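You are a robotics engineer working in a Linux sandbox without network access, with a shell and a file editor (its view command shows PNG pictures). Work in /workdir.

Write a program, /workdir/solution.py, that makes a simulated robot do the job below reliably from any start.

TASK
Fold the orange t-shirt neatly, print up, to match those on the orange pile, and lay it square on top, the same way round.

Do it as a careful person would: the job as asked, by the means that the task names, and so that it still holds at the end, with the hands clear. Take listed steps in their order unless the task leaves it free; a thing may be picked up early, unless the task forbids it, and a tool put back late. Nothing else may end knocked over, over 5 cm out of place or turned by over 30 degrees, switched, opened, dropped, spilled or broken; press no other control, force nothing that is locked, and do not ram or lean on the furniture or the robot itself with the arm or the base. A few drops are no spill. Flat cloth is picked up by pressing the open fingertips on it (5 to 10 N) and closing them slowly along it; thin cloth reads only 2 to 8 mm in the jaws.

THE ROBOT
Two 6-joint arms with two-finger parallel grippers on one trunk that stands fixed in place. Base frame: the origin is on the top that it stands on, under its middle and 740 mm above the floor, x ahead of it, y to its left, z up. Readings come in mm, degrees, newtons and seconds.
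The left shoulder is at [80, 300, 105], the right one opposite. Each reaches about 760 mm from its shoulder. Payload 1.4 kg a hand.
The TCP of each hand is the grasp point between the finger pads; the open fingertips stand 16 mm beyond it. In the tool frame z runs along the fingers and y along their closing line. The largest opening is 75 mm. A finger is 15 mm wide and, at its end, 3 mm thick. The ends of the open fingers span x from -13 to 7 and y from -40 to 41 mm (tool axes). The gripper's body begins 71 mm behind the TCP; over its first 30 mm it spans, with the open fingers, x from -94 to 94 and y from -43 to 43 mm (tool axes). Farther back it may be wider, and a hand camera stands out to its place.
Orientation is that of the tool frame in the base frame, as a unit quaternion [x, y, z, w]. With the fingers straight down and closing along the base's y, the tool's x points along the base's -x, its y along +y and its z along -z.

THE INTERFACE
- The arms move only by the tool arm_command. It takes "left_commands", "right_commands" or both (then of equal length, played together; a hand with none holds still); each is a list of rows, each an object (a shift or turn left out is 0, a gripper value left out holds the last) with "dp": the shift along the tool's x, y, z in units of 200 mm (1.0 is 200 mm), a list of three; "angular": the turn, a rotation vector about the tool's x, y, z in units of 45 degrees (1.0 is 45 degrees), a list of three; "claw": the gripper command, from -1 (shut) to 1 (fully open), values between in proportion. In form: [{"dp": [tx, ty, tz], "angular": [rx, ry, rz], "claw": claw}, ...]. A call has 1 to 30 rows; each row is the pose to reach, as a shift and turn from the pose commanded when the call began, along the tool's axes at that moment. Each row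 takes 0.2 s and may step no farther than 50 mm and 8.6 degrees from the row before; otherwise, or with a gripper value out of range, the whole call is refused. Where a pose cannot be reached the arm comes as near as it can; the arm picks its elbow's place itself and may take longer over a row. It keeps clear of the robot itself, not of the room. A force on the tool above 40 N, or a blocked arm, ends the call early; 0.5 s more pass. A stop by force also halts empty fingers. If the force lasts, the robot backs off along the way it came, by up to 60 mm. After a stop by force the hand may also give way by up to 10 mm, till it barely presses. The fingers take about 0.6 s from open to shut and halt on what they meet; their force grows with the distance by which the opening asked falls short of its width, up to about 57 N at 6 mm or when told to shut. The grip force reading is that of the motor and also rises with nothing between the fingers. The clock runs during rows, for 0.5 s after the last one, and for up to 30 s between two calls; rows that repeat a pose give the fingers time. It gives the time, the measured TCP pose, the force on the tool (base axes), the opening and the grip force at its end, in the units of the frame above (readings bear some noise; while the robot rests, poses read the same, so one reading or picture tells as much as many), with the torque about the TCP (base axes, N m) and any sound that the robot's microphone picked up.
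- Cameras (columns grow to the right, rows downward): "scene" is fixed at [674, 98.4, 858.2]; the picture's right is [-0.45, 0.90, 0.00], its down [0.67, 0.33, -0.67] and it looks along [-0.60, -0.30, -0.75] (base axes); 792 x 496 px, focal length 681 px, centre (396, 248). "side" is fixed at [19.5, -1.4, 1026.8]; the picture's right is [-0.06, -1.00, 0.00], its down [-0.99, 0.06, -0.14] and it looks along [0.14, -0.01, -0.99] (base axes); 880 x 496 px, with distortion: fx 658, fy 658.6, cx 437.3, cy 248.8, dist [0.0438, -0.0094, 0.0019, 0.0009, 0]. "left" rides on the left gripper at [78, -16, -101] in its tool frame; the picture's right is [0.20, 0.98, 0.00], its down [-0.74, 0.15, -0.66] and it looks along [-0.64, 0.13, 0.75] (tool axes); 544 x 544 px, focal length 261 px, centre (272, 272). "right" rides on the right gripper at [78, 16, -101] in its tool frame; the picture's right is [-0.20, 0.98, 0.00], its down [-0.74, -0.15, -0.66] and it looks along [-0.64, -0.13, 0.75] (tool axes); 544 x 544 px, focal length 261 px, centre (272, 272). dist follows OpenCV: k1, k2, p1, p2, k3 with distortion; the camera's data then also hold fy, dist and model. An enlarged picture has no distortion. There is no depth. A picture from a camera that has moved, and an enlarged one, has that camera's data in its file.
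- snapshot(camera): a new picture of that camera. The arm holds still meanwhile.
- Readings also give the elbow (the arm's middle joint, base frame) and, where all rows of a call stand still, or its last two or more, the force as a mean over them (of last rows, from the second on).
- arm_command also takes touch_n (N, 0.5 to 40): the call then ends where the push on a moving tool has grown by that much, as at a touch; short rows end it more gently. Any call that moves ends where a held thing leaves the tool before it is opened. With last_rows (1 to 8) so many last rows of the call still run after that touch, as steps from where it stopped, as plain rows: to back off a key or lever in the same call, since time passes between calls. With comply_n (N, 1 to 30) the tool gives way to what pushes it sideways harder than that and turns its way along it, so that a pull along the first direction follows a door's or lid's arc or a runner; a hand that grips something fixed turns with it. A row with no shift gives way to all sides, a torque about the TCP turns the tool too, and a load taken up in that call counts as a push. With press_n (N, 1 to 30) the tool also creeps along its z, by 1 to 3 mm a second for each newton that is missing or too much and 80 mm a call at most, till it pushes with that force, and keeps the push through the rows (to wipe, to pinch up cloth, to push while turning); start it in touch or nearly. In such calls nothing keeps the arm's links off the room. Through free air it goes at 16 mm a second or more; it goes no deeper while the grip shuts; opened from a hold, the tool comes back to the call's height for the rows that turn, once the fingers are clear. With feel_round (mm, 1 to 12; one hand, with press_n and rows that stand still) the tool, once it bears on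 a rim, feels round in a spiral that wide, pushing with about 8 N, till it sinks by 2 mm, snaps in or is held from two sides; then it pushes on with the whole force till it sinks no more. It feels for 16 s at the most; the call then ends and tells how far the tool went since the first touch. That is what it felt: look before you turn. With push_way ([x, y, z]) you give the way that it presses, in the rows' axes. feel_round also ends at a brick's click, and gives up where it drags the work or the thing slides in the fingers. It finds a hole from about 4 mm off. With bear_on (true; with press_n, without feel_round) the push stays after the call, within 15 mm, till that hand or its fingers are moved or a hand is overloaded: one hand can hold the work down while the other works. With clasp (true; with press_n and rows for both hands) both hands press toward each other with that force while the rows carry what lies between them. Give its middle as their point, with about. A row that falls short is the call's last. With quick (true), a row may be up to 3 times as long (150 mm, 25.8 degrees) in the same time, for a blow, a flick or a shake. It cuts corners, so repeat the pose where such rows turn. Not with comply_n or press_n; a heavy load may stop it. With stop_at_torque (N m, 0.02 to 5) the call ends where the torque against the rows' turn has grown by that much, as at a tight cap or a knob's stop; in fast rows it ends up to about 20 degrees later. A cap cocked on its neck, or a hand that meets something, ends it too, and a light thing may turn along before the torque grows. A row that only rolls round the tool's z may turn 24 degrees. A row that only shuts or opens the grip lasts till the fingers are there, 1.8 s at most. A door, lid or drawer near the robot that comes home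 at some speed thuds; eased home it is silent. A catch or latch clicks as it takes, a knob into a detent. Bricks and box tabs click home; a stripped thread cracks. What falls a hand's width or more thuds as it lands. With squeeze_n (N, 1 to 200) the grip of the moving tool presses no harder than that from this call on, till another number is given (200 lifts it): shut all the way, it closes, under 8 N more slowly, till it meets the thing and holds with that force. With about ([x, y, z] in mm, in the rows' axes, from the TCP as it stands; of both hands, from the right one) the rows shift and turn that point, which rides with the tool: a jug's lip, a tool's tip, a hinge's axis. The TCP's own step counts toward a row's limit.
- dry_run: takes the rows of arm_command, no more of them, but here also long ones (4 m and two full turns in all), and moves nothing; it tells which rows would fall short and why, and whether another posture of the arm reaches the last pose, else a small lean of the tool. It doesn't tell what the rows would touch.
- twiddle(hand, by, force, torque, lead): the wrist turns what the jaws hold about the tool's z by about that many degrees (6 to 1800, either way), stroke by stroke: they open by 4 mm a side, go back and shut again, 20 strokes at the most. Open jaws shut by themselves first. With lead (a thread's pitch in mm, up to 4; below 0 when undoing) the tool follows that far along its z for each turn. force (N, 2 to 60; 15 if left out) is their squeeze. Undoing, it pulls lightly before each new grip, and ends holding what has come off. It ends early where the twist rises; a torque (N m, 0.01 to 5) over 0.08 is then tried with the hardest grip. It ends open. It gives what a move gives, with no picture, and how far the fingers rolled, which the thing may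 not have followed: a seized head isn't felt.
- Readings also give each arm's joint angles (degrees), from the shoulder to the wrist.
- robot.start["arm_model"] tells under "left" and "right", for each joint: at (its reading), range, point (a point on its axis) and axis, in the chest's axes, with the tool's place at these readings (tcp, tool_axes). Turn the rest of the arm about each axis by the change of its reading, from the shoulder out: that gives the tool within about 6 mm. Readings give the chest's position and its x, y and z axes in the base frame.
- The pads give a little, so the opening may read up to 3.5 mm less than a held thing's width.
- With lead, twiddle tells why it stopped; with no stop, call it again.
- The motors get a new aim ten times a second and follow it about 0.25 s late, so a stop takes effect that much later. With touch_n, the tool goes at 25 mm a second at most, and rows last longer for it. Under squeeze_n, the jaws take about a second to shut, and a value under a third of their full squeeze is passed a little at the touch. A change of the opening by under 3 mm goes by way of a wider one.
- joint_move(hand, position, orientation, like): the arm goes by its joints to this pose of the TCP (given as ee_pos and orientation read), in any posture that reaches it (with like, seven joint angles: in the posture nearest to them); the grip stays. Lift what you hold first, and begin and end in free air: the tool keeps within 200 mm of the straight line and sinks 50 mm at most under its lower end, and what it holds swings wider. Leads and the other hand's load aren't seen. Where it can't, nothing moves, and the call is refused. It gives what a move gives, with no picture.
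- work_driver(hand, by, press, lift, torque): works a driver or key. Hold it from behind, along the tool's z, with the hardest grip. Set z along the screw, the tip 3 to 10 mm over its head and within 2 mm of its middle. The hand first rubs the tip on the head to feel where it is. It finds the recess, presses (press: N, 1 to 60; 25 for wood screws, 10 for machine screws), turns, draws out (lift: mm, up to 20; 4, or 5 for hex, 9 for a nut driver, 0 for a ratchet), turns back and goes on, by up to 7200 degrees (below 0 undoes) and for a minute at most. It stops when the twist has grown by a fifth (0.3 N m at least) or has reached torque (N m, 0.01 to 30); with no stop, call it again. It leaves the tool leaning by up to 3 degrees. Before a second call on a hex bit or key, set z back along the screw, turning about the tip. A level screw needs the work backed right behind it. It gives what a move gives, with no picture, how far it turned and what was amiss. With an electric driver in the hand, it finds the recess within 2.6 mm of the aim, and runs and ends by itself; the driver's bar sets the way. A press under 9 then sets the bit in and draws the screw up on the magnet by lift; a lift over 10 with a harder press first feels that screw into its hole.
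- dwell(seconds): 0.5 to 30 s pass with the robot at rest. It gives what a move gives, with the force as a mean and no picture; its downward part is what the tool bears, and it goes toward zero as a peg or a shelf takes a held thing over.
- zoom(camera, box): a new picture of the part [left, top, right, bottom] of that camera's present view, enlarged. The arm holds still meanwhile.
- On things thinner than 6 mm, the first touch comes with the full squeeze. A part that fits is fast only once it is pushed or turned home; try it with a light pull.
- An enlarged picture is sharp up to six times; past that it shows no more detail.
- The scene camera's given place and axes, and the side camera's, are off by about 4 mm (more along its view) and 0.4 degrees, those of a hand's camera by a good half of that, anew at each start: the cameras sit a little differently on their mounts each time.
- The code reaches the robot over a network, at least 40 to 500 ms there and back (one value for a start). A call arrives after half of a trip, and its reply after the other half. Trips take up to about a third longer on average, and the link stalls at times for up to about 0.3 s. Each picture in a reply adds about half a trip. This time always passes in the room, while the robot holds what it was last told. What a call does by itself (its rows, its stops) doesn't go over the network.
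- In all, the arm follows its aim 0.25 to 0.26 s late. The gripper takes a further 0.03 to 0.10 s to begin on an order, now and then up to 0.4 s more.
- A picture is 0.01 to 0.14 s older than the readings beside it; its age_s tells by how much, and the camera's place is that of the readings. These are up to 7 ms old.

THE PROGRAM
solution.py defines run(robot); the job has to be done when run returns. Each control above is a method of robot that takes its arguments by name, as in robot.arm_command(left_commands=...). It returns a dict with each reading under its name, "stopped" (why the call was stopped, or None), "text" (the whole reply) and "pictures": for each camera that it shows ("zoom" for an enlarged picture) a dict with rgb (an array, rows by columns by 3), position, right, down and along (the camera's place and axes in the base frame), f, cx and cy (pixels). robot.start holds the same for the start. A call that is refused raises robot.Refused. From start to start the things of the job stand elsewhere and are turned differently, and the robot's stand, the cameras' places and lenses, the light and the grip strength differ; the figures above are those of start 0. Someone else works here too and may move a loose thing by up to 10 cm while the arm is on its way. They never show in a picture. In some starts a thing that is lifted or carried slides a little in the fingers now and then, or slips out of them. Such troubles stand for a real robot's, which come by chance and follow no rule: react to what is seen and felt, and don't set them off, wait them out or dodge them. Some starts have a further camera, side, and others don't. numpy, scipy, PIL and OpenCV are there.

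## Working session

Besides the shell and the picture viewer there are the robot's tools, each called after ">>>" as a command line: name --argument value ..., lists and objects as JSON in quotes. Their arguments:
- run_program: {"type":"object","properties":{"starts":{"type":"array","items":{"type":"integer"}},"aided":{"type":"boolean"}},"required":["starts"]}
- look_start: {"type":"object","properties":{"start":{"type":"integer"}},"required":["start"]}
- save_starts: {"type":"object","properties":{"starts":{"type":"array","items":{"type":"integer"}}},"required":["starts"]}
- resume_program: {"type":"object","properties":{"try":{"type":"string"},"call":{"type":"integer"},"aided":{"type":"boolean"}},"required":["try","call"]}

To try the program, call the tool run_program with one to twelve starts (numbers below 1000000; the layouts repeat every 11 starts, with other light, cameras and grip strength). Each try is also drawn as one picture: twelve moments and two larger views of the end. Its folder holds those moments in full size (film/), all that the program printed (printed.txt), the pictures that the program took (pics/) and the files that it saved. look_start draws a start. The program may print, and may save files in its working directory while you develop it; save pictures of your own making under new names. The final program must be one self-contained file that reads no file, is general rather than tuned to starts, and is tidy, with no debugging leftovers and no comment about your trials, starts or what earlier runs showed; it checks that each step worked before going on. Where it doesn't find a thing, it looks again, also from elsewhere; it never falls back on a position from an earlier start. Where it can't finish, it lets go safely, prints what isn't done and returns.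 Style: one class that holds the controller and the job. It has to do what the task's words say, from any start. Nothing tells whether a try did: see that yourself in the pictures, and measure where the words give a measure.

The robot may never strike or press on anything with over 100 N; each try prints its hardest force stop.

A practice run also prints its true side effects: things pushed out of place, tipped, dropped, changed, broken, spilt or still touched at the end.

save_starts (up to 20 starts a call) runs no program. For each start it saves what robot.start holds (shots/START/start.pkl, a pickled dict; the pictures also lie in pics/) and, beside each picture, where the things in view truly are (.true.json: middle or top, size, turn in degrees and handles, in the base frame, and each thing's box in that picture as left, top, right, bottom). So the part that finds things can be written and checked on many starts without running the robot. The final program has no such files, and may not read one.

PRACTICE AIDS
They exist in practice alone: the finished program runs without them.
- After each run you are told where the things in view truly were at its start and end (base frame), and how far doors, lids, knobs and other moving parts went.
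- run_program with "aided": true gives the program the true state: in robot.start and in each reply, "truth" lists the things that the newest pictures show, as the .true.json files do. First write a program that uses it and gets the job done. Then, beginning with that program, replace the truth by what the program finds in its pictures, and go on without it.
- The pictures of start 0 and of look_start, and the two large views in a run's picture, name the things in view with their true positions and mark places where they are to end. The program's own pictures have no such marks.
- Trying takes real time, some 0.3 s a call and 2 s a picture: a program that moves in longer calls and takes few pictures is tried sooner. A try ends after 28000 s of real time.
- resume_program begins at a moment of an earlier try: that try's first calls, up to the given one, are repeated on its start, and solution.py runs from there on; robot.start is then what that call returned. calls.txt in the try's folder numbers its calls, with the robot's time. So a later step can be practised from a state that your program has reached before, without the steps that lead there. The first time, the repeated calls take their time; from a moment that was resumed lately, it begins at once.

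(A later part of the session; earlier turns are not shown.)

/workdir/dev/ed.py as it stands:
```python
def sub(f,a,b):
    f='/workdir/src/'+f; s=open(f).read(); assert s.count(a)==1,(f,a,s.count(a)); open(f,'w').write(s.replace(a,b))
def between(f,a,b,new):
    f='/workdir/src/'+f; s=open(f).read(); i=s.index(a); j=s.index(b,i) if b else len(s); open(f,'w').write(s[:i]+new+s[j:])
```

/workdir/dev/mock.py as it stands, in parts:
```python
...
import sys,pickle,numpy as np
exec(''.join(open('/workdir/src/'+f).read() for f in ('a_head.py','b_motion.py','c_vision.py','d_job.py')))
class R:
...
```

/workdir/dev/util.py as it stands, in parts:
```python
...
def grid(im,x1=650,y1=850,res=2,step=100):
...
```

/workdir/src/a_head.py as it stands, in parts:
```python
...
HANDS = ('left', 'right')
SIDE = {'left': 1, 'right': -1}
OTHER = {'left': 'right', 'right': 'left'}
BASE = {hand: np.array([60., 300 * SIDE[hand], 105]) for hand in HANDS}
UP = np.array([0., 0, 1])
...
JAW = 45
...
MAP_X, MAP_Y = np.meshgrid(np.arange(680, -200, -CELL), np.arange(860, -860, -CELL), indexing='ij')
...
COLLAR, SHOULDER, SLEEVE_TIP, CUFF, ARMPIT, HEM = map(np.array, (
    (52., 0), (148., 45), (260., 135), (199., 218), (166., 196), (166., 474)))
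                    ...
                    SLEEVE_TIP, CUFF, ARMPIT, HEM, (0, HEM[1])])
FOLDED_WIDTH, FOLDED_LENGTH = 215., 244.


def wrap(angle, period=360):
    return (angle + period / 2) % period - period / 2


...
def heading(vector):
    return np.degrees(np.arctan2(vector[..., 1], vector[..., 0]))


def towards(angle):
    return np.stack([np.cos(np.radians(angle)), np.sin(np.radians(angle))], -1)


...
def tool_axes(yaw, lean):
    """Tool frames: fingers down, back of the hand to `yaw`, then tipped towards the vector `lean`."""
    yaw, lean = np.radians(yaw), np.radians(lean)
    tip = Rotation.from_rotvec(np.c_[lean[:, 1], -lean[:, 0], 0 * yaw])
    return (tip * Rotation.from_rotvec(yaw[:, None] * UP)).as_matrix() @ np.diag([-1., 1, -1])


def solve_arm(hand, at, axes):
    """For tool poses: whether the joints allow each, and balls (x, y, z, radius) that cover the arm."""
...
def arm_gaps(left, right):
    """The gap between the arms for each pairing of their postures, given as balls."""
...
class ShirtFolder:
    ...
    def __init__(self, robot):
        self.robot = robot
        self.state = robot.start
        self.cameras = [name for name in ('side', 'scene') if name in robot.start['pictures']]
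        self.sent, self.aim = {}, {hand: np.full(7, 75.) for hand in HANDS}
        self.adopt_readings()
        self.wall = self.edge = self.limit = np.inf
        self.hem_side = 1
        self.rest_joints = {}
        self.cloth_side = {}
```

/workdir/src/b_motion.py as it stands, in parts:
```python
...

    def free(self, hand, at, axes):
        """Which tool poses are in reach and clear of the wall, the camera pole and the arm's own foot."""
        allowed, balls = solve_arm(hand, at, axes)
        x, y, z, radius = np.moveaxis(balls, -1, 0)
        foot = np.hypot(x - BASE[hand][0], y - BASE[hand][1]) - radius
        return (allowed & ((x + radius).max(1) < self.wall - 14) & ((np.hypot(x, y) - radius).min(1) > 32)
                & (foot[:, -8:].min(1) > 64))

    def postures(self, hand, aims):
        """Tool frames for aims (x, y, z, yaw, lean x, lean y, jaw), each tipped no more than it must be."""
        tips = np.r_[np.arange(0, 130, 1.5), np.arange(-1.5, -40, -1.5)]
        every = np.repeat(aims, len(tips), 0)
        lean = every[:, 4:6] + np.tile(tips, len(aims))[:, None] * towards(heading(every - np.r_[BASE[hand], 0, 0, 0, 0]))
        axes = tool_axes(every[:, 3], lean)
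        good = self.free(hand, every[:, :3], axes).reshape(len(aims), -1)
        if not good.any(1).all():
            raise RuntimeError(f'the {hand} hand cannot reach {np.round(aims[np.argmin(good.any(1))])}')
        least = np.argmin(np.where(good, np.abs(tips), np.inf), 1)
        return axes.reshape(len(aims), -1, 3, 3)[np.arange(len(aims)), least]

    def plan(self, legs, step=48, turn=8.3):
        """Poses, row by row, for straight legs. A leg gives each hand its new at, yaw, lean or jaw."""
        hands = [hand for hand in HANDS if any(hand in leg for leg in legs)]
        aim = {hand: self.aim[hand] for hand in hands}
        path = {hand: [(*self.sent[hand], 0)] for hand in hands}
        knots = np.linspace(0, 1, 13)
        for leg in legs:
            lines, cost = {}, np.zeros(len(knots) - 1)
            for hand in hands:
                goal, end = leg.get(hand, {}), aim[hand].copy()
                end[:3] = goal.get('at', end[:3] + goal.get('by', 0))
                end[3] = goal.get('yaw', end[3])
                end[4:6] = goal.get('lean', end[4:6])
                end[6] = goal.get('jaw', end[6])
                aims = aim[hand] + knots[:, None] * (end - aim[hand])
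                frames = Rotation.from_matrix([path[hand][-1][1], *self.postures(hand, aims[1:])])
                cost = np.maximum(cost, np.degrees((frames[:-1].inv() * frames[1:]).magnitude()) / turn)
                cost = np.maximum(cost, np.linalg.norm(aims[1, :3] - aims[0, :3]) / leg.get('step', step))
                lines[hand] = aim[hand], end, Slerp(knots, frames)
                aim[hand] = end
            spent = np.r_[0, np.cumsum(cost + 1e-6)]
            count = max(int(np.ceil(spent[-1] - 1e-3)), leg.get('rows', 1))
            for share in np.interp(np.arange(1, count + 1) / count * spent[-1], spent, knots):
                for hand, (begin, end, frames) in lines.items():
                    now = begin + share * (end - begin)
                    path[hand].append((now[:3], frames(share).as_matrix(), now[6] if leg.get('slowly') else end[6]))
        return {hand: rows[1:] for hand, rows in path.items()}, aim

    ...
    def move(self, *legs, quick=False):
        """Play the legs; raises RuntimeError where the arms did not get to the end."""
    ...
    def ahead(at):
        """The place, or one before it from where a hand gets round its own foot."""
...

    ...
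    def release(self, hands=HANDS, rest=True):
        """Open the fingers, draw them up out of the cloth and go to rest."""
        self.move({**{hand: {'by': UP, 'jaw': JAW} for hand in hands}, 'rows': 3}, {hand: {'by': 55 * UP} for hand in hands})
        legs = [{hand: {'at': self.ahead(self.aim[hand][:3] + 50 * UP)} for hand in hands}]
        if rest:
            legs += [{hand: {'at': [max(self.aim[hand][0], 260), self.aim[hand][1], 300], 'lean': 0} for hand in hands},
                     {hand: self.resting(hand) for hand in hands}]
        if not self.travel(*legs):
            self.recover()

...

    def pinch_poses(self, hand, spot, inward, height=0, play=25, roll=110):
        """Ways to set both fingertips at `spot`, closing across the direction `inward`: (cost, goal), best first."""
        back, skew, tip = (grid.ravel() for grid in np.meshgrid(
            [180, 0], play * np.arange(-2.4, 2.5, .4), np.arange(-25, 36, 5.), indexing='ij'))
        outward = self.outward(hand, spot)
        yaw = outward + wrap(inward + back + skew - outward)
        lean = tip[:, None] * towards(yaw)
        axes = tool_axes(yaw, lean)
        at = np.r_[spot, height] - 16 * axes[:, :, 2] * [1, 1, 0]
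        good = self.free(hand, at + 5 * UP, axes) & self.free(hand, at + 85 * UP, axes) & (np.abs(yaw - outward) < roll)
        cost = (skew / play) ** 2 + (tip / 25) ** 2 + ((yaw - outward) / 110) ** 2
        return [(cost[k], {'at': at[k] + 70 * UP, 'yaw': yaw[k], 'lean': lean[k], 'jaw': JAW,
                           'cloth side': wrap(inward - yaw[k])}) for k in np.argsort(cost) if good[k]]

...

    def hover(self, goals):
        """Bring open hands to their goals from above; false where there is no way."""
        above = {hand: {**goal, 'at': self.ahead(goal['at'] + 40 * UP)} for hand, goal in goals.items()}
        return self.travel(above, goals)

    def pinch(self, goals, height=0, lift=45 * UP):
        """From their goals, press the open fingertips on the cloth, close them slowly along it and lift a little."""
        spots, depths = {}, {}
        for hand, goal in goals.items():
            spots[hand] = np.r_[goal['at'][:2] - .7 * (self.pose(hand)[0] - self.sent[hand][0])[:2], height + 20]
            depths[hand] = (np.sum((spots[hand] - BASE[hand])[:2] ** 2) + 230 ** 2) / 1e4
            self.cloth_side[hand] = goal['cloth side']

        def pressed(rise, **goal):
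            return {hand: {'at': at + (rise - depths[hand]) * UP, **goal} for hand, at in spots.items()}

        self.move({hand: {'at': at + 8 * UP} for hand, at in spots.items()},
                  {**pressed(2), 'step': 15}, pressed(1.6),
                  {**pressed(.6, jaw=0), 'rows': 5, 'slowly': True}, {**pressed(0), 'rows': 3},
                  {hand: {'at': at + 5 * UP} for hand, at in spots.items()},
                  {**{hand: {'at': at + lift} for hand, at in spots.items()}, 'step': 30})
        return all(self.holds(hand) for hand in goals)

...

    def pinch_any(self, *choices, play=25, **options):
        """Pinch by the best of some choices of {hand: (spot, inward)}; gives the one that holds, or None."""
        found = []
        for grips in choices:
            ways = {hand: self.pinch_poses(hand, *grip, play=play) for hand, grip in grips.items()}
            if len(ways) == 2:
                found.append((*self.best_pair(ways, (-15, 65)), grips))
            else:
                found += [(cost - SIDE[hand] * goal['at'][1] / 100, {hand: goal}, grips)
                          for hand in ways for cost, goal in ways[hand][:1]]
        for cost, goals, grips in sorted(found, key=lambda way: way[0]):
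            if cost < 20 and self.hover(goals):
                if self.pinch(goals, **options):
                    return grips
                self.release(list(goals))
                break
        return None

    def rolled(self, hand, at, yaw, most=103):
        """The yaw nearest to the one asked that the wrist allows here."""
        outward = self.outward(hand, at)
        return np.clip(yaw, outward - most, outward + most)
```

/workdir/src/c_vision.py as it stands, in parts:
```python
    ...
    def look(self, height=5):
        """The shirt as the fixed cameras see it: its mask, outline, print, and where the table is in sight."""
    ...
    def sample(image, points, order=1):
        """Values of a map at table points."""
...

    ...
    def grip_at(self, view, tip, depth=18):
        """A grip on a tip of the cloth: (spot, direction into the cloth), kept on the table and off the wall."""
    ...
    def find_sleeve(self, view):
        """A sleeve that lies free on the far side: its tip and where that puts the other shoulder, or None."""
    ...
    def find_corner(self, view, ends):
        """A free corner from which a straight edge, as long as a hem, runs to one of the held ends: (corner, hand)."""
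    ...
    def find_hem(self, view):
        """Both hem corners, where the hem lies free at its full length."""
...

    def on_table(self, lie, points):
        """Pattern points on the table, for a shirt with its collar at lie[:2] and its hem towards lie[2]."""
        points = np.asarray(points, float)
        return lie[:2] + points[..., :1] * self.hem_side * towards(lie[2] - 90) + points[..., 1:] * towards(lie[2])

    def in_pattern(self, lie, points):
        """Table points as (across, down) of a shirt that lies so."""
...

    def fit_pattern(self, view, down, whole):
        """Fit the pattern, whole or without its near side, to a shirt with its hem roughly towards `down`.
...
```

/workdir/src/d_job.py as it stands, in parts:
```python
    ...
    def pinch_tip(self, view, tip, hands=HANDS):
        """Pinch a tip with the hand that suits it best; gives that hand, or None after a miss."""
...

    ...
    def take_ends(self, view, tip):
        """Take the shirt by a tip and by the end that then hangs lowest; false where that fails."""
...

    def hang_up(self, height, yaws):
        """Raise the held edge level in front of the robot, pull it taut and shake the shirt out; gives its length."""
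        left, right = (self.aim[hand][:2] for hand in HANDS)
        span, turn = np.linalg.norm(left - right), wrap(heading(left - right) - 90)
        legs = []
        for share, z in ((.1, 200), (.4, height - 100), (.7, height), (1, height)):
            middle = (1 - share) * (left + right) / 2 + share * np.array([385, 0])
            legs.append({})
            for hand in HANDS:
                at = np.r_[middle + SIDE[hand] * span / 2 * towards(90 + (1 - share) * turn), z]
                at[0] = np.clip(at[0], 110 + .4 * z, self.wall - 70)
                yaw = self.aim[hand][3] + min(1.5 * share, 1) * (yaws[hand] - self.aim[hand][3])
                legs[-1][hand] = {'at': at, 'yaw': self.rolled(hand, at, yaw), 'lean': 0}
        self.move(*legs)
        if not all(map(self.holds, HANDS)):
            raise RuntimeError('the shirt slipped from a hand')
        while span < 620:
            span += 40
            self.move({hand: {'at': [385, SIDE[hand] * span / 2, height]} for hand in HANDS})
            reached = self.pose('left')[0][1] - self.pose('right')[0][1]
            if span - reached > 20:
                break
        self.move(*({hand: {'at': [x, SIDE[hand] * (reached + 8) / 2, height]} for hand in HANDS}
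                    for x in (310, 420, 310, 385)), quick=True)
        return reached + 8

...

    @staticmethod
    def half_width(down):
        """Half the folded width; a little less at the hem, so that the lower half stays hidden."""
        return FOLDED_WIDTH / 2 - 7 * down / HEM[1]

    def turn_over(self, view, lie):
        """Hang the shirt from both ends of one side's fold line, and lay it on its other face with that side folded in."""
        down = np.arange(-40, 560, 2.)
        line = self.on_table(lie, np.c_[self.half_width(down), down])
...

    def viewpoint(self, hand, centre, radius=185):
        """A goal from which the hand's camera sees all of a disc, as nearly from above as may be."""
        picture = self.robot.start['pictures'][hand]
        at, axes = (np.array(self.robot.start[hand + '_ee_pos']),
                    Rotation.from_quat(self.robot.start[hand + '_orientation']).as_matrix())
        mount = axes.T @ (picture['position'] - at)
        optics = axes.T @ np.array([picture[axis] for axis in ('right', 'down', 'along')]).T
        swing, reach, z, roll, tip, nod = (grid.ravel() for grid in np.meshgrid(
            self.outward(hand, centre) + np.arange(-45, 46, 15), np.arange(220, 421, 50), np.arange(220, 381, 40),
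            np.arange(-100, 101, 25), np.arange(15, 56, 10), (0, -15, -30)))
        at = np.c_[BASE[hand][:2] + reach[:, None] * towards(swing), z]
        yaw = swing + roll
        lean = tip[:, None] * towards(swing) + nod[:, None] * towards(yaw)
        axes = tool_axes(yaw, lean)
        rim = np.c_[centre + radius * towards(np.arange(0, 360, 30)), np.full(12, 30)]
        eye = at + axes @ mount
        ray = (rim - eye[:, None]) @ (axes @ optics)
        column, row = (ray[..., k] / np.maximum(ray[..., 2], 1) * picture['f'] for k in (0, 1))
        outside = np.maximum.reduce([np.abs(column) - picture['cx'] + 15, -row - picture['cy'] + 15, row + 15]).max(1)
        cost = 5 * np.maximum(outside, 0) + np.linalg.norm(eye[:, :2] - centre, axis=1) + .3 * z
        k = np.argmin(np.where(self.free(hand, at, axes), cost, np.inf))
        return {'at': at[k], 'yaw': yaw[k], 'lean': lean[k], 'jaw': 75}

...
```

```bash
cd /workdir && cp -r src src_v2 && python3 - <<'E'
import sys; sys.path.insert(0,'dev')
from ed import *
sub('a_head.py',"        self.cloth_side = {}\n","")
between('b_motion.py','    def free(self','    def plan(self','''    def free(self, hand, at, axes):
        """Which tool poses are in reach and clear of the wall, the table, the camera pole and the arm itself."""
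        allowed, balls = solve_arm(hand, at, axes)
        x, y, z, radius = np.moveaxis(balls, -1, 0)
        foot = np.sqrt((x - BASE[hand][0]) ** 2 + (y - BASE[hand][1]) ** 2 + np.maximum(z - 150, 0) ** 2) - radius
        camera = np.linalg.norm(balls[:, :5, :3] - balls[:, -3:-2, :3], axis=2) - radius[:, :5] - radius[:, -3:-2]
        return (allowed & ((x + radius).max(1) < self.wall - 14) & ((np.hypot(x, y) - radius).min(1) > 32)
                & (foot[:, -8:].min(1) > 64) & (camera.min(1) > 20)
                & ((z - radius)[:, :-2].min(1) > np.minimum(at[:, 2] - 10, 12)))

    def postures(self, hand, aims):
        """Tool frames for aims (x, y, z, yaw, lean x, lean y), each tipped no more than it must be."""
        tips = np.r_[np.arange(0, 130, 1.5), np.arange(-1.5, -40, -1.5)]
        every = np.repeat(aims, len(tips), 0)
        lean = every[:, 4:6] + np.tile(tips, len(aims))[:, None] * towards(heading(every[:, :3] - BASE[hand]))
        axes = tool_axes(every[:, 3], lean)
        good = self.free(hand, every[:, :3], axes).reshape(len(aims), -1)
        if not good.any(1).all():
            raise RuntimeError(f'the {hand} hand cannot reach {np.round(aims[np.argmin(good.any(1))])}')
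        least = np.argmin(np.where(good, np.abs(tips), np.inf), 1)
        return axes.reshape(len(aims), -1, 3, 3)[np.arange(len(aims)), least]

''')
sub('b_motion.py','''{'at': [max(self.aim[hand][0], 260), self.aim[hand][1], 300], 'lean': 0} for hand in hands},''',
'''{'at': [max(self.aim[hand][0], 270), max(SIDE[hand] * self.aim[hand][1], -150) * SIDE[hand], 280],
                             'lean': 0} for hand in hands},''')
between('b_motion.py','    def pinch_poses(self','    def hover(self','''    def pinch_poses(self, hand, spot, inward, height=0, play=25, jaw=JAW):
        """Ways to set both fingertips at `spot`, closing across the direction `inward`, as (cost, goal)."""
        back, skew, tip = (grid.ravel() for grid in np.meshgrid(
            [180, 0], play * np.arange(-2.4, 2.5, .4), np.arange(-25, 36, 5.), indexing='ij'))
        outward = self.outward(hand, spot)
        yaw = outward + wrap(inward + back + skew - outward)
        lean = tip[:, None] * towards(yaw)
        axes = tool_axes(yaw, lean)
        at = np.r_[spot, height] - 16 * axes[:, :, 2] * [1, 1, 0]
        good = self.free(hand, at + 5 * UP, axes) & self.free(hand, at + 85 * UP, axes) & (np.abs(yaw - outward) < 110)
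        cost = (skew / play) ** 2 + (tip / 25) ** 2 + ((yaw - outward) / 110) ** 2
        return [(cost[k], {'at': at[k] + 70 * UP, 'yaw': yaw[k], 'lean': lean[k], 'jaw': jaw}) for k in np.flatnonzero(good)]

    def best_pair(self, ways, drops=(0,)):
        """From the hands' (cost, goal) lists, the cheapest goals that keep the arms apart: (cost, goals)."""
        ways = {hand: sorted(options, key=lambda way: way[0])[:90] for hand, options in ways.items()}
        if not all(ways.values()):
            return np.inf, None

        def balls(hand, drop):
            if hand not in ways:
                return solve_arm(hand, *(part[None] for part in self.sent[hand]))[1]
            at, yaw, lean = (np.array([goal[key] for _, goal in ways[hand]]) for key in ('at', 'yaw', 'lean'))
            return solve_arm(hand, at - drop * UP, tool_axes(yaw, lean))[1]

        gaps = np.min([arm_gaps(balls('left', drop), balls('right', drop)) for drop in drops], 0)
        costs = np.add.outer(*([cost for cost, _ in ways.get(hand, [(0, None)])] for hand in HANDS))
        costs = costs + np.exp((36 - gaps) / 12)
        best = np.unravel_index(np.argmin(costs), costs.shape)
        return costs[best], {hand: ways[hand][k][1] for hand, k in zip(HANDS, best) if hand in ways}

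    def keep_apart(self, stops):
        """Legs through stops of {hand: (at, yaw)}, with the hands turned and tipped so that the arms stay apart."""
        change = np.array(list(product((-10, 0, 10), *[(-21, -12, -5, 0, 5, 12, 21)] * 2)))
        last, legs = {hand: np.r_[0, self.aim[hand][4:6]] for hand in HANDS}, []
        for stop in stops:
            ways = {}
            for hand, (at, yaw) in stop.items():
                new = last[hand] + change
                good = self.free(hand, np.tile(at, (len(new), 1)), tool_axes(yaw + new[:, 0], new[:, 1:]))
                cost = (change ** 2).sum(1) / 900 + (new ** 2) @ [1 / 400, 1 / 3600, 1 / 3600]
                ways[hand] = [(cost[k], {'at': at, 'yaw': yaw + new[k, 0], 'lean': new[k, 1:]}) for k in np.flatnonzero(good)]
            goals = self.best_pair(ways)[1]
            if not goals:
                raise RuntimeError('the arms cannot pass each other')
            last = {hand: np.r_[goal['yaw'] - stop[hand][1], goal['lean']] for hand, goal in goals.items()}
            legs.append(goals)
        return legs

''')
sub('b_motion.py',"            self.cloth_side[hand] = goal['cloth side']\n","")
between('b_motion.py','    def pinch_any(self','    def rolled(self','''    def pinch_any(self, *choices, height=0, lift=45 * UP, **options):
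        """Pinch by the best of some choices of {hand: (spot, inward)}; gives the one that holds, or None."""
        found = []
        for grips in choices:
            cost, goals = self.best_pair({hand: self.pinch_poses(hand, *grip, height, **options)
                                          for hand, grip in grips.items()}, (-15, 65))
            found.append((cost, cost - sum(SIDE[hand] * spot[1] for hand, (spot, _) in grips.items()) / 100, goals, grips))
        for cost, _, goals, grips in sorted(found, key=lambda way: way[1]):
            if cost < 20 and self.hover(goals):
                if self.pinch(goals, height, lift):
                    return grips
                self.release(list(goals))
                break
        return None

''')

between('d_job.py','    def hang_up(self','    def viewpoint(self','''    def hang_up(self, height, creased=False):
        """Raise the held edge level in front of the robot, pull it taut and shake the shirt out; gives its length.

        For a crease the hands turn along with it; else they face ahead.
        """
        left, right = (self.aim[hand][:2] for hand in HANDS)
        span, turn = np.linalg.norm(left - right), wrap(heading(left - right) - 90)
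        legs = []
        for share, z in ((.1, 200), (.4, height - 100), (.7, height), (1, height)):
            middle = (1 - share) * (left + right) / 2 + share * np.array([385, 0])
            legs.append({})
            for hand in HANDS:
                at = np.r_[middle + SIDE[hand] * span / 2 * towards(90 + (1 - share) * turn), z]
                at[0] = np.clip(at[0], 150 + .35 * z, self.wall - 70)
                yaw = self.aim[hand][3] - (share * turn if creased else min(1.5 * share, 1) * self.aim[hand][3])
                legs[-1][hand] = {'at': at, 'yaw': self.rolled(hand, at, yaw), 'lean': 0}
        self.move(*legs)
        if not all(map(self.holds, HANDS)):
            raise RuntimeError('the shirt slipped from a hand')
        while span < 620:
            span += 40
            self.move({hand: {'at': [385, SIDE[hand] * span / 2, height]} for hand in HANDS})
            reached = self.pose('left')[0][1] - self.pose('right')[0][1]
            if span - reached > 20:
                break
        self.move(*({hand: {'at': [x, SIDE[hand] * (reached + 8) / 2, height]} for hand in HANDS}
                    for x in (310, 420, 310, 385)), quick=True)
        return reached + 8

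    def lay_across(self):
        """Hang the shirt up from both hands and lay it down towards the robot; true where a short edge is held.

        From a short edge it is laid at a slant, which brings a shoulder within reach of the other side's hand.
        """
        span = self.hang_up(540)
        short = span < 375
        hang, far = (460, min(self.edge + 40, self.wall - 80, 500)) if short else (370, min(self.limit, 500))
        near, slant = 115 + np.clip(span - 350, 0, 200) * .55, -9 * self.hem_side * short
        slack = max(hang - 50 - far + near, 0)
        middle = (far + near) / 2 if short else near
        path = [(far, hang + 60), (far, hang), (middle, max(hang - far + middle, 50)),
                (middle, max(hang - far + middle - slack, 50)), (near, 50)]
        self.move(*({hand: {'at': np.r_[[near, 0] + (x - near) * towards(slant)
                                        + SIDE[hand] * span / 2 * towards(90 + slant), z]} for hand in HANDS}
                    for x, z in path))
        return short

    def better_grip(self, view):
        """With the shirt laid down in both hands, take one step towards holding both hem corners.

        A hem that lies free is taken at once; a free hem corner pairs with the one that is held;
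        holding both sleeves frees the hem. False where no such grip was got.
        """
        ends = {hand: self.pose(hand)[0][:2] for hand in HANDS}
        hem = self.find_hem(view)
        if hem:
            self.release(rest=False)
            return self.pinch_hem(view, hem)
        sleeve, corner = self.find_sleeve(view), self.find_corner(view, ends)
        tip = sleeve[0] if sleeve else view['points'][np.argmax(view['points'][:, 0])]
        hand = min(HANDS, key=lambda h: np.linalg.norm(ends[h] - (sleeve[1] if sleeve else tip)))
        if sleeve and np.linalg.norm(ends[hand] - tip) > 310:
            hand = OTHER[hand]
        elif corner and not (sleeve and np.linalg.norm(corner[0] - tip) < 60):
            tip, hand = corner[0], OTHER[corner[1]]
        elif tip[0] < ends[hand][0] + 90:
            return False
        self.release([hand], rest=False)
        return bool(self.pinch_tip(view, tip, [hand]))

    def pinch_hem(self, view, corners):
        corners = sorted(corners, key=lambda corner: -corner[1])
        return bool(self.pinch_any({hand: self.grip_at(view, corner) for hand, corner in zip(HANDS, corners)}))

    def fold_line(self, view, lie):
        """Points on the cloth along the fold line of one side, from the shoulder to the hem."""
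        down = np.arange(-40, 560, 2.)
        line = self.on_table(lie, np.c_[FOLDED_WIDTH / 2 - 5 * down / HEM[1], down])
        line = line[self.sample(view['mask'], line, 0) > 0]
        if len(line) < 100:
            raise RuntimeError('the shirt does not lie where it was seen')
        return line

    def lay_sideways(self, span, path, nearer=0):
        """Move the held side of the shirt through (x, z) points, its hem end `nearer` by so much, and let go."""
        span = np.sqrt(span ** 2 - nearer ** 2)
        legs = []
        for x, z in path:
            legs.append({'step': 30})
            for hand in HANDS:
                at = [min(x - nearer * (SIDE[hand] == self.hem_side), self.wall - 48), SIDE[hand] * span / 2, z]
                legs[-1][hand] = {'at': at, 'yaw': self.rolled(hand, at, self.aim[hand][3])}
        self.move(*legs)
        self.release()

    def turn_sideways(self, view, lie):
        """With the hem in both hands, trade one corner for the other side's shoulder and lay the shirt sideways."""
        hand = HANDS[self.hem_side > 0]
        line = self.fold_line(view, lie)[8:]
        line = line[line[:, 0] <= self.limit]
        self.release([hand], rest=False)
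        shoulder = next((spot for spot in line[:40:5] if self.pinch_poses(hand, spot, lie[2], play=15)), line[40])
        if not self.pinch_any({hand: (shoulder, lie[2])}, play=15):
            return False
        self.lay_sideways(self.hang_up(450), [(560, 430), (560, 365), (390, 190), (210, 32)], nearer=35)
        return True

    def open_out(self, view, attempt):
        """Work round the shirt till it lies flat from its hem, then lay it sideways; false where that fails."""
        hem, sleeve = self.find_hem(view), self.find_sleeve(view)
        outermost = view['points'][np.argmax(view['points'] @ towards(70 * np.sin(2.4 * attempt)))]
        if self.pinch_hem(view, hem) if hem else self.take_ends(view, sleeve[0] if sleeve and attempt else outermost):
            for _ in range(7):
                short = self.lay_across()
                view = self.look()
                lie, slack, body, _ = self.fit_pattern(view, 180 - 9 * self.hem_side, True)
                if short and body < 20 and slack < 90:
                    if self.turn_sideways(view, lie):
                        return True
                    break
                if not self.better_grip(view):
                    break
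            self.release()
        return False

    # ----------------------------------------------------------------- folding

    def hang_by_fold_line(self, view, lie):
        """Pinch both ends of the far side's fold line and lift the shirt, so that this side drops behind it."""
        hem_hand = HANDS[self.hem_side < 0]
        line = self.fold_line(view, lie)
        for inset in (0, 2, 4):
            hem = (line[-6 - inset], lie[2] + 90) if self.along else (line[-12 - inset], lie[2] + 180)
            if self.pinch_any({OTHER[hem_hand]: (line[8 + inset], lie[2]), hem_hand: hem}, play=10):
                if min(self.state[hand + '_grip_width'] for hand in HANDS) > 2.5 or inset == 4:
                    return self.hang_up(450, creased=True)
                self.move({hand: {'by': -35 * UP} for hand in HANDS})
                self.release(rest=False)
        raise RuntimeError('the side could not be pinched')

    def turn_over(self, view, lie):
        """Lay the shirt on its other face."""
        self.lay_sideways(self.hang_by_fold_line(view, lie), [(560, 430), (560, 365), (380, 190), (200, 32)])

    def fold_sides(self, view, lie):
        """From print up: lay one side on the table and the body back over it, with the other side hanging under."""
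        far = min(self.limit, 470)
        edge = far - 171
        path = [(edge + 100, 430), (edge + 100, 373), (edge - 65, 208), (edge - 65, 190), (far - 25, 45), (far, 26)]
        self.lay_sideways(self.hang_by_fold_line(view, lie), path)

    def measure_strip(self, view, lie):
        """The folded strip: its lie, its length, and per slice along it the places of its near and far edges."""
        lie = np.array(lie)
        for _ in range(2):
            across, down = self.in_pattern(lie, view['points']).T
            top, bottom = np.percentile(down, [.2, 99])
            levels = np.arange(top + 55, bottom - 15, 10)
            edges = np.array([[side(across[np.abs(down - level) < 3]) for side in (np.min, np.max)] for level in levels])
            slope, middle = np.polyfit(levels - top, edges.mean(1), 1)
            lie[:2] = self.on_table(lie, [middle, top])
            lie[2] -= self.hem_side * np.degrees(np.arctan(slope))
        return lie, bottom - top + 4, edges - edges.mean()

    def make_strip(self):
        """Get the shirt flat and both its sides folded under it; gives the strip's lie and its edges."""
        turns = None
        for attempt in range(self.ROUNDS):
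            view = self.look()
            lie, slack, body, _ = self.fit_pattern(view, 90 * self.hem_side, False)
            flask = self.find_flask(view)
            off = abs(self.in_pattern(lie, flask)[0]) if flask is not None else 0
            if turns is None or turns > 4 or body > 45 or slack > 130 or off > 30:
                turns = 0 if self.open_out(view, attempt) else None
            elif flask is None or body > 20 or abs(slack) > 25:
                self.turn_over(view, lie)
                turns += 1
            else:
                self.fold_sides(view, lie)
                lie, length, edges = self.measure_strip(self.look(10), [0, 0, 90 * self.hem_side])
                if self.neat(length, edges):
                    return lie, edges
                turns = None
        raise RuntimeError('the shirt would not lie flat')

    @staticmethod
    def neat(length, edges):
        widths = np.ptp(edges, axis=1)
        return length > HEM[1] - 40 and 170 < widths.min() and widths.max() < 255

    # --------------------------------------------------------------- the pile

    @staticmethod
    def on_packet(pose, point):
        """A point (towards the collar, to the left of that) of a folded shirt at pose (x, y, heading of the collar)."""
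        return pose[..., :2] + point[0] * towards(pose[..., 2]) + point[1] * towards(pose[..., 2] + 90)

    @staticmethod
    def trail(end, corner, length, turn):
        """The poses of a packet that is drawn by a corner along an arc to the pose `end`."""
        diagonal = heading(np.array(corner, float))
        collar = end[2] - turn * np.linspace(1, 0, 9)
        steps = length / 8 * towards((collar[1:] + collar[:-1]) / 2 + diagonal)
        pivot = end[:2] - PIVOT * towards(end[2] + diagonal) - np.r_[np.cumsum(steps[::-1], 0)[::-1], [[0, 0]]]
        return np.c_[pivot + PIVOT * towards(collar + diagonal), collar]

    def laying(self, pose, grips, yaws):
        """Stops of {hand: (at, yaw)} that lay the hanging packet down at a pose."""
        stops = []
        for back, z in ((255, 305), (250, 285), (200, 240), (150, 195), (100, 150), (50, 110), (0, 80)):
            stops.append({})
            for hand, (along, across) in grips.items():
                at = np.r_[self.on_packet(pose, (along + back, across)), z]
                outward = self.outward(hand, at)
                stops[-1][hand] = at, self.rolled(hand, at, outward + wrap(yaws[hand] + pose[2] - outward))
        return stops

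    def plan_delivery(self, pile, grips, yaws):
        """Where both hands can lay the packet so that one can draw it onto the pile: that corner and the poses."""
        hand = 'left' if pile[1] > 0 else 'right'
        corners = [(0, grips[hand]), (150, (75, 90)), (150, (75, -90))]
        rim = [(a * FOLDED_LENGTH / 2, b * FOLDED_WIDTH / 2) for a in (-1, 0, 1) for b in (-1, 0, 1)]
        ways = [(cost + length + 2 * abs(turn), corner, length, turn) for (cost, corner), length, turn
                in product(corners, range(0, 451, 25), range(-70, 71, 10)) if abs(turn) <= length / 5]
        for _, corner, length, turn in sorted(ways, key=lambda way: way[0]):
            poses = self.trail(pile, corner, length, turn)
            swept = np.vstack([self.on_packet(poses, point) for point in rim])
            if np.linalg.norm(swept - BASE[hand][:2], axis=1).min() < 60 or swept[:, 0].max() > min(self.edge + 30, self.wall):
                continue
            stops = self.laying(poses[0], grips, yaws)[::3]
            try:
                balls = {}
                for h in HANDS:
                    aims = np.array([np.r_[stop[h][0] + 12 * np.r_[towards(self.outward(h, stop[h][0])), 0], stop[h][1], 0, 0]
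                                     for stop in stops])
                    balls[h] = solve_arm(h, aims[:, :3], self.postures(h, aims))[1]
            except RuntimeError:
                continue
            if np.diag(arm_gaps(balls['left'], balls['right'])).min() > 25:
                return corner, poses
        raise RuntimeError('the pile is out of reach')

    def draw(self, hand, corner, poses, top):
        """Draw the packet by the held corner through the poses, and let go."""
        legs = []
        for pose in poses:
            at = np.r_[self.on_packet(pose, corner), top + 32]
            legs.append({hand: {'at': at, 'yaw': self.rolled(hand, at, self.aim[hand][3] + pose[2] - poses[0][2]),
                                'lean': 0}, 'step': 15})
        self.move(*legs, {hand: {'by': -6 * UP}})
        self.move({hand: {'by': UP, 'jaw': 30}, 'rows': 3}, {hand: {'by': 70 * UP}})

    def deliver(self, lie, edges, pile, top):
        """Lift the strip by its middle, which folds it in half, and lay it on the pile."""
        hand = 'left' if pile[1] > 0 else 'right'
        fold = FOLDED_LENGTH + 6
        ends = self.on_table(lie, np.c_[edges[18:22].mean(0) + [14, -14], [fold, fold]])
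        spots = dict(zip((OTHER[hand], hand), ends[np.argsort(ends[:, 0])]))
        if not self.pinch_any({h: (spot, lie[2] + 90) for h, spot in spots.items()}, play=10):
            raise RuntimeError('the middle could not be pinched')
        collar = pile[2] + wrap(lie[2] + 180 - pile[2])
        middle = ends.mean(0)
        grips = {h: (12 - FOLDED_LENGTH / 2, (spot - middle) @ towards(collar + 90)) for h, spot in spots.items()}
        yaws = {h: self.aim[h][3] - collar for h in HANDS}
        corner, poses = self.plan_delivery(pile, grips, yaws)
        laying = self.laying(poses[0], grips, yaws)
        goal = np.mean([laying[0][h][0][:2] for h in HANDS], 0)
        stops = []
        for share, z in [(0, z) for z in (110, 160, 210, 260)] + [(k, 305) for k in np.arange(0, 1, .1)]:
            turned = collar + share * (poses[0][2] - collar)
            stops.append({})
            for h in HANDS:
                at = np.r_[middle + share * (goal - middle) + grips[h][1] * towards(turned + 90), z]
                stops[-1][h] = at, self.rolled(h, at, yaws[h] + turned)
        legs = [{**leg, 'step': 30} for leg in self.keep_apart(stops + laying)]
        self.move(*legs[:len(stops)])
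        self.move(*legs[len(stops):])
        self.release([OTHER[hand]])
        if corner != grips[hand]:
            self.move({hand: {'by': -12 * UP}})
            self.release([hand], rest=False)
            if not self.pinch_any({hand: (self.on_packet(poses[0], corner), poses[0][2] + heading(np.array(corner)))},
                                  height=top, lift=12 * UP, play=10, jaw=75):
                raise RuntimeError('the packet could not be pinched')
        self.draw(hand, corner, poses, top)
        return hand

''')
sub('a_head.py',"FOLDED_WIDTH, FOLDED_LENGTH = 215., 244.\n","FOLDED_WIDTH, FOLDED_LENGTH = 215., 244.\nPIVOT = 60  # A packet that is drawn by a corner turns about a point this far behind its middle.\n")
sub('c_vision.py','''    def on_table(self, lie''','''    @staticmethod
    def find_flask(view):
        """The middle of the blue in the print, or None where the print does not show."""
        red, _, blue = np.moveaxis(view['rgb'].astype(float), -1, 0)
        found = view['print'] & (blue > 1.15 * red)
        return np.array([MAP_X[found].mean(), MAP_Y[found].mean()]) if found.sum() > 40 else None

    def on_table(self, lie''')
E
cat /tmp/t6.py | head -30
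```

```text
import pickle,glob,sys
src=''.join(open('/workdir/src/'+f).read() for f in ('a_head.py','b_motion.py','c_vision.py')); exec(src)
px=lambda p:(int((860-p[1])/2),int((680-p[0])/2))
def load(f):
    s=pickle.load(open(f,'rb')); F=ShirtFolder.__new__(ShirtFolder); F.edge=s['edge']; F.wall=s['wall']; F.hem_side=1; F.limit=min(F.edge-12,F.wall-56)
    un=lambda a:np.unpackbits(a)[:MAP_X.size].reshape(MAP_X.shape)>0
    mask=un(s['mask']); b=max(cv2.findContours(mask.astype('u1'),cv2.RETR_EXTERNAL,cv2.CHAIN_APPROX_NONE)[0],key=len)[:,0]; b=np.c_[MAP_X[b[:,1],0],MAP_Y[0,b[:,0]]]
    v=dict(mask=mask,outline=resample(ndimage.gaussian_filter1d(b,1.2,axis=0,mode='wrap'),4),points=np.c_[MAP_X[mask],MAP_Y[mask]],seen=un(s['seen']),rgb=cv2.imdecode(s['rgb'],1))
    return F,v,s['truth']
if __name__=='__main__':
  ims=[]
  for f in sorted(glob.glob('/workdir/runs/011_start*/v*spread.pkl'),key=lambda f:(int(f.split('start')[1].split('/')[0]),f)):
    n=int(f.split('/v')[1][:3]); L=open(f.rsplit('/',1)[0]+'/log.txt').read()
    if '#%d lay_across/release'%(n-2) not in L: continue
    F,v,T=load(f); im=np.ascontiguousarray(v['rgb'][...,::-1]); P=v['points']
    l=[l for l in L.split('\n') if l.startswith('#%d spread/lay_across'%(n-3))][0]
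    import re; ends={h:np.array(eval(re.search(' '+h[0]+r'(\[.*?\])',l).group(1))[:2],float) for h in HANDS}
    for p,t in zip(T['own_corners']+[T['neck']],'HHSSN'): cv2.putText(im,t,(px(p)[0]-4,px(p)[1]+4),0,0.45,(255,255,255),1)
    r=F.find_sleeve(v); h=F.find_hem(v); c=F.find_corner(v,ends)
    if r: cv2.circle(im,px(r[0]),9,(255,255,0),2); cv2.line(im,px(r[0]),px(r[0]+r[1]/3),(255,255,0),1)
    for p in (h or []): cv2.circle(im,px(p),9,(255,0,255),2)
    if c: cv2.circle(im,px(c[0]),13,(0,255,0),2); cv2.line(im,px(c[0]),px(ends[c[1]]),(0,255,0),1)
    im=im[80:290,260:600].copy(); cv2.putText(im,'%s %d'%(f.split('start')[1][:-11],ends['left'][1]-ends['right'][1]),(3,15),0,.6,(0,255,255),1); ims.append(im)
  while len(ims)%7: ims.append(0*im)
  cv2.imwrite('/workdir/v/m.jpg',cv2.resize(np.vstack([np.hstack(ims[i:i+7]) for i in range(0,len(ims),7)]),None,fx=.75,fy=.75,interpolation=cv2.INTER_AREA))
```

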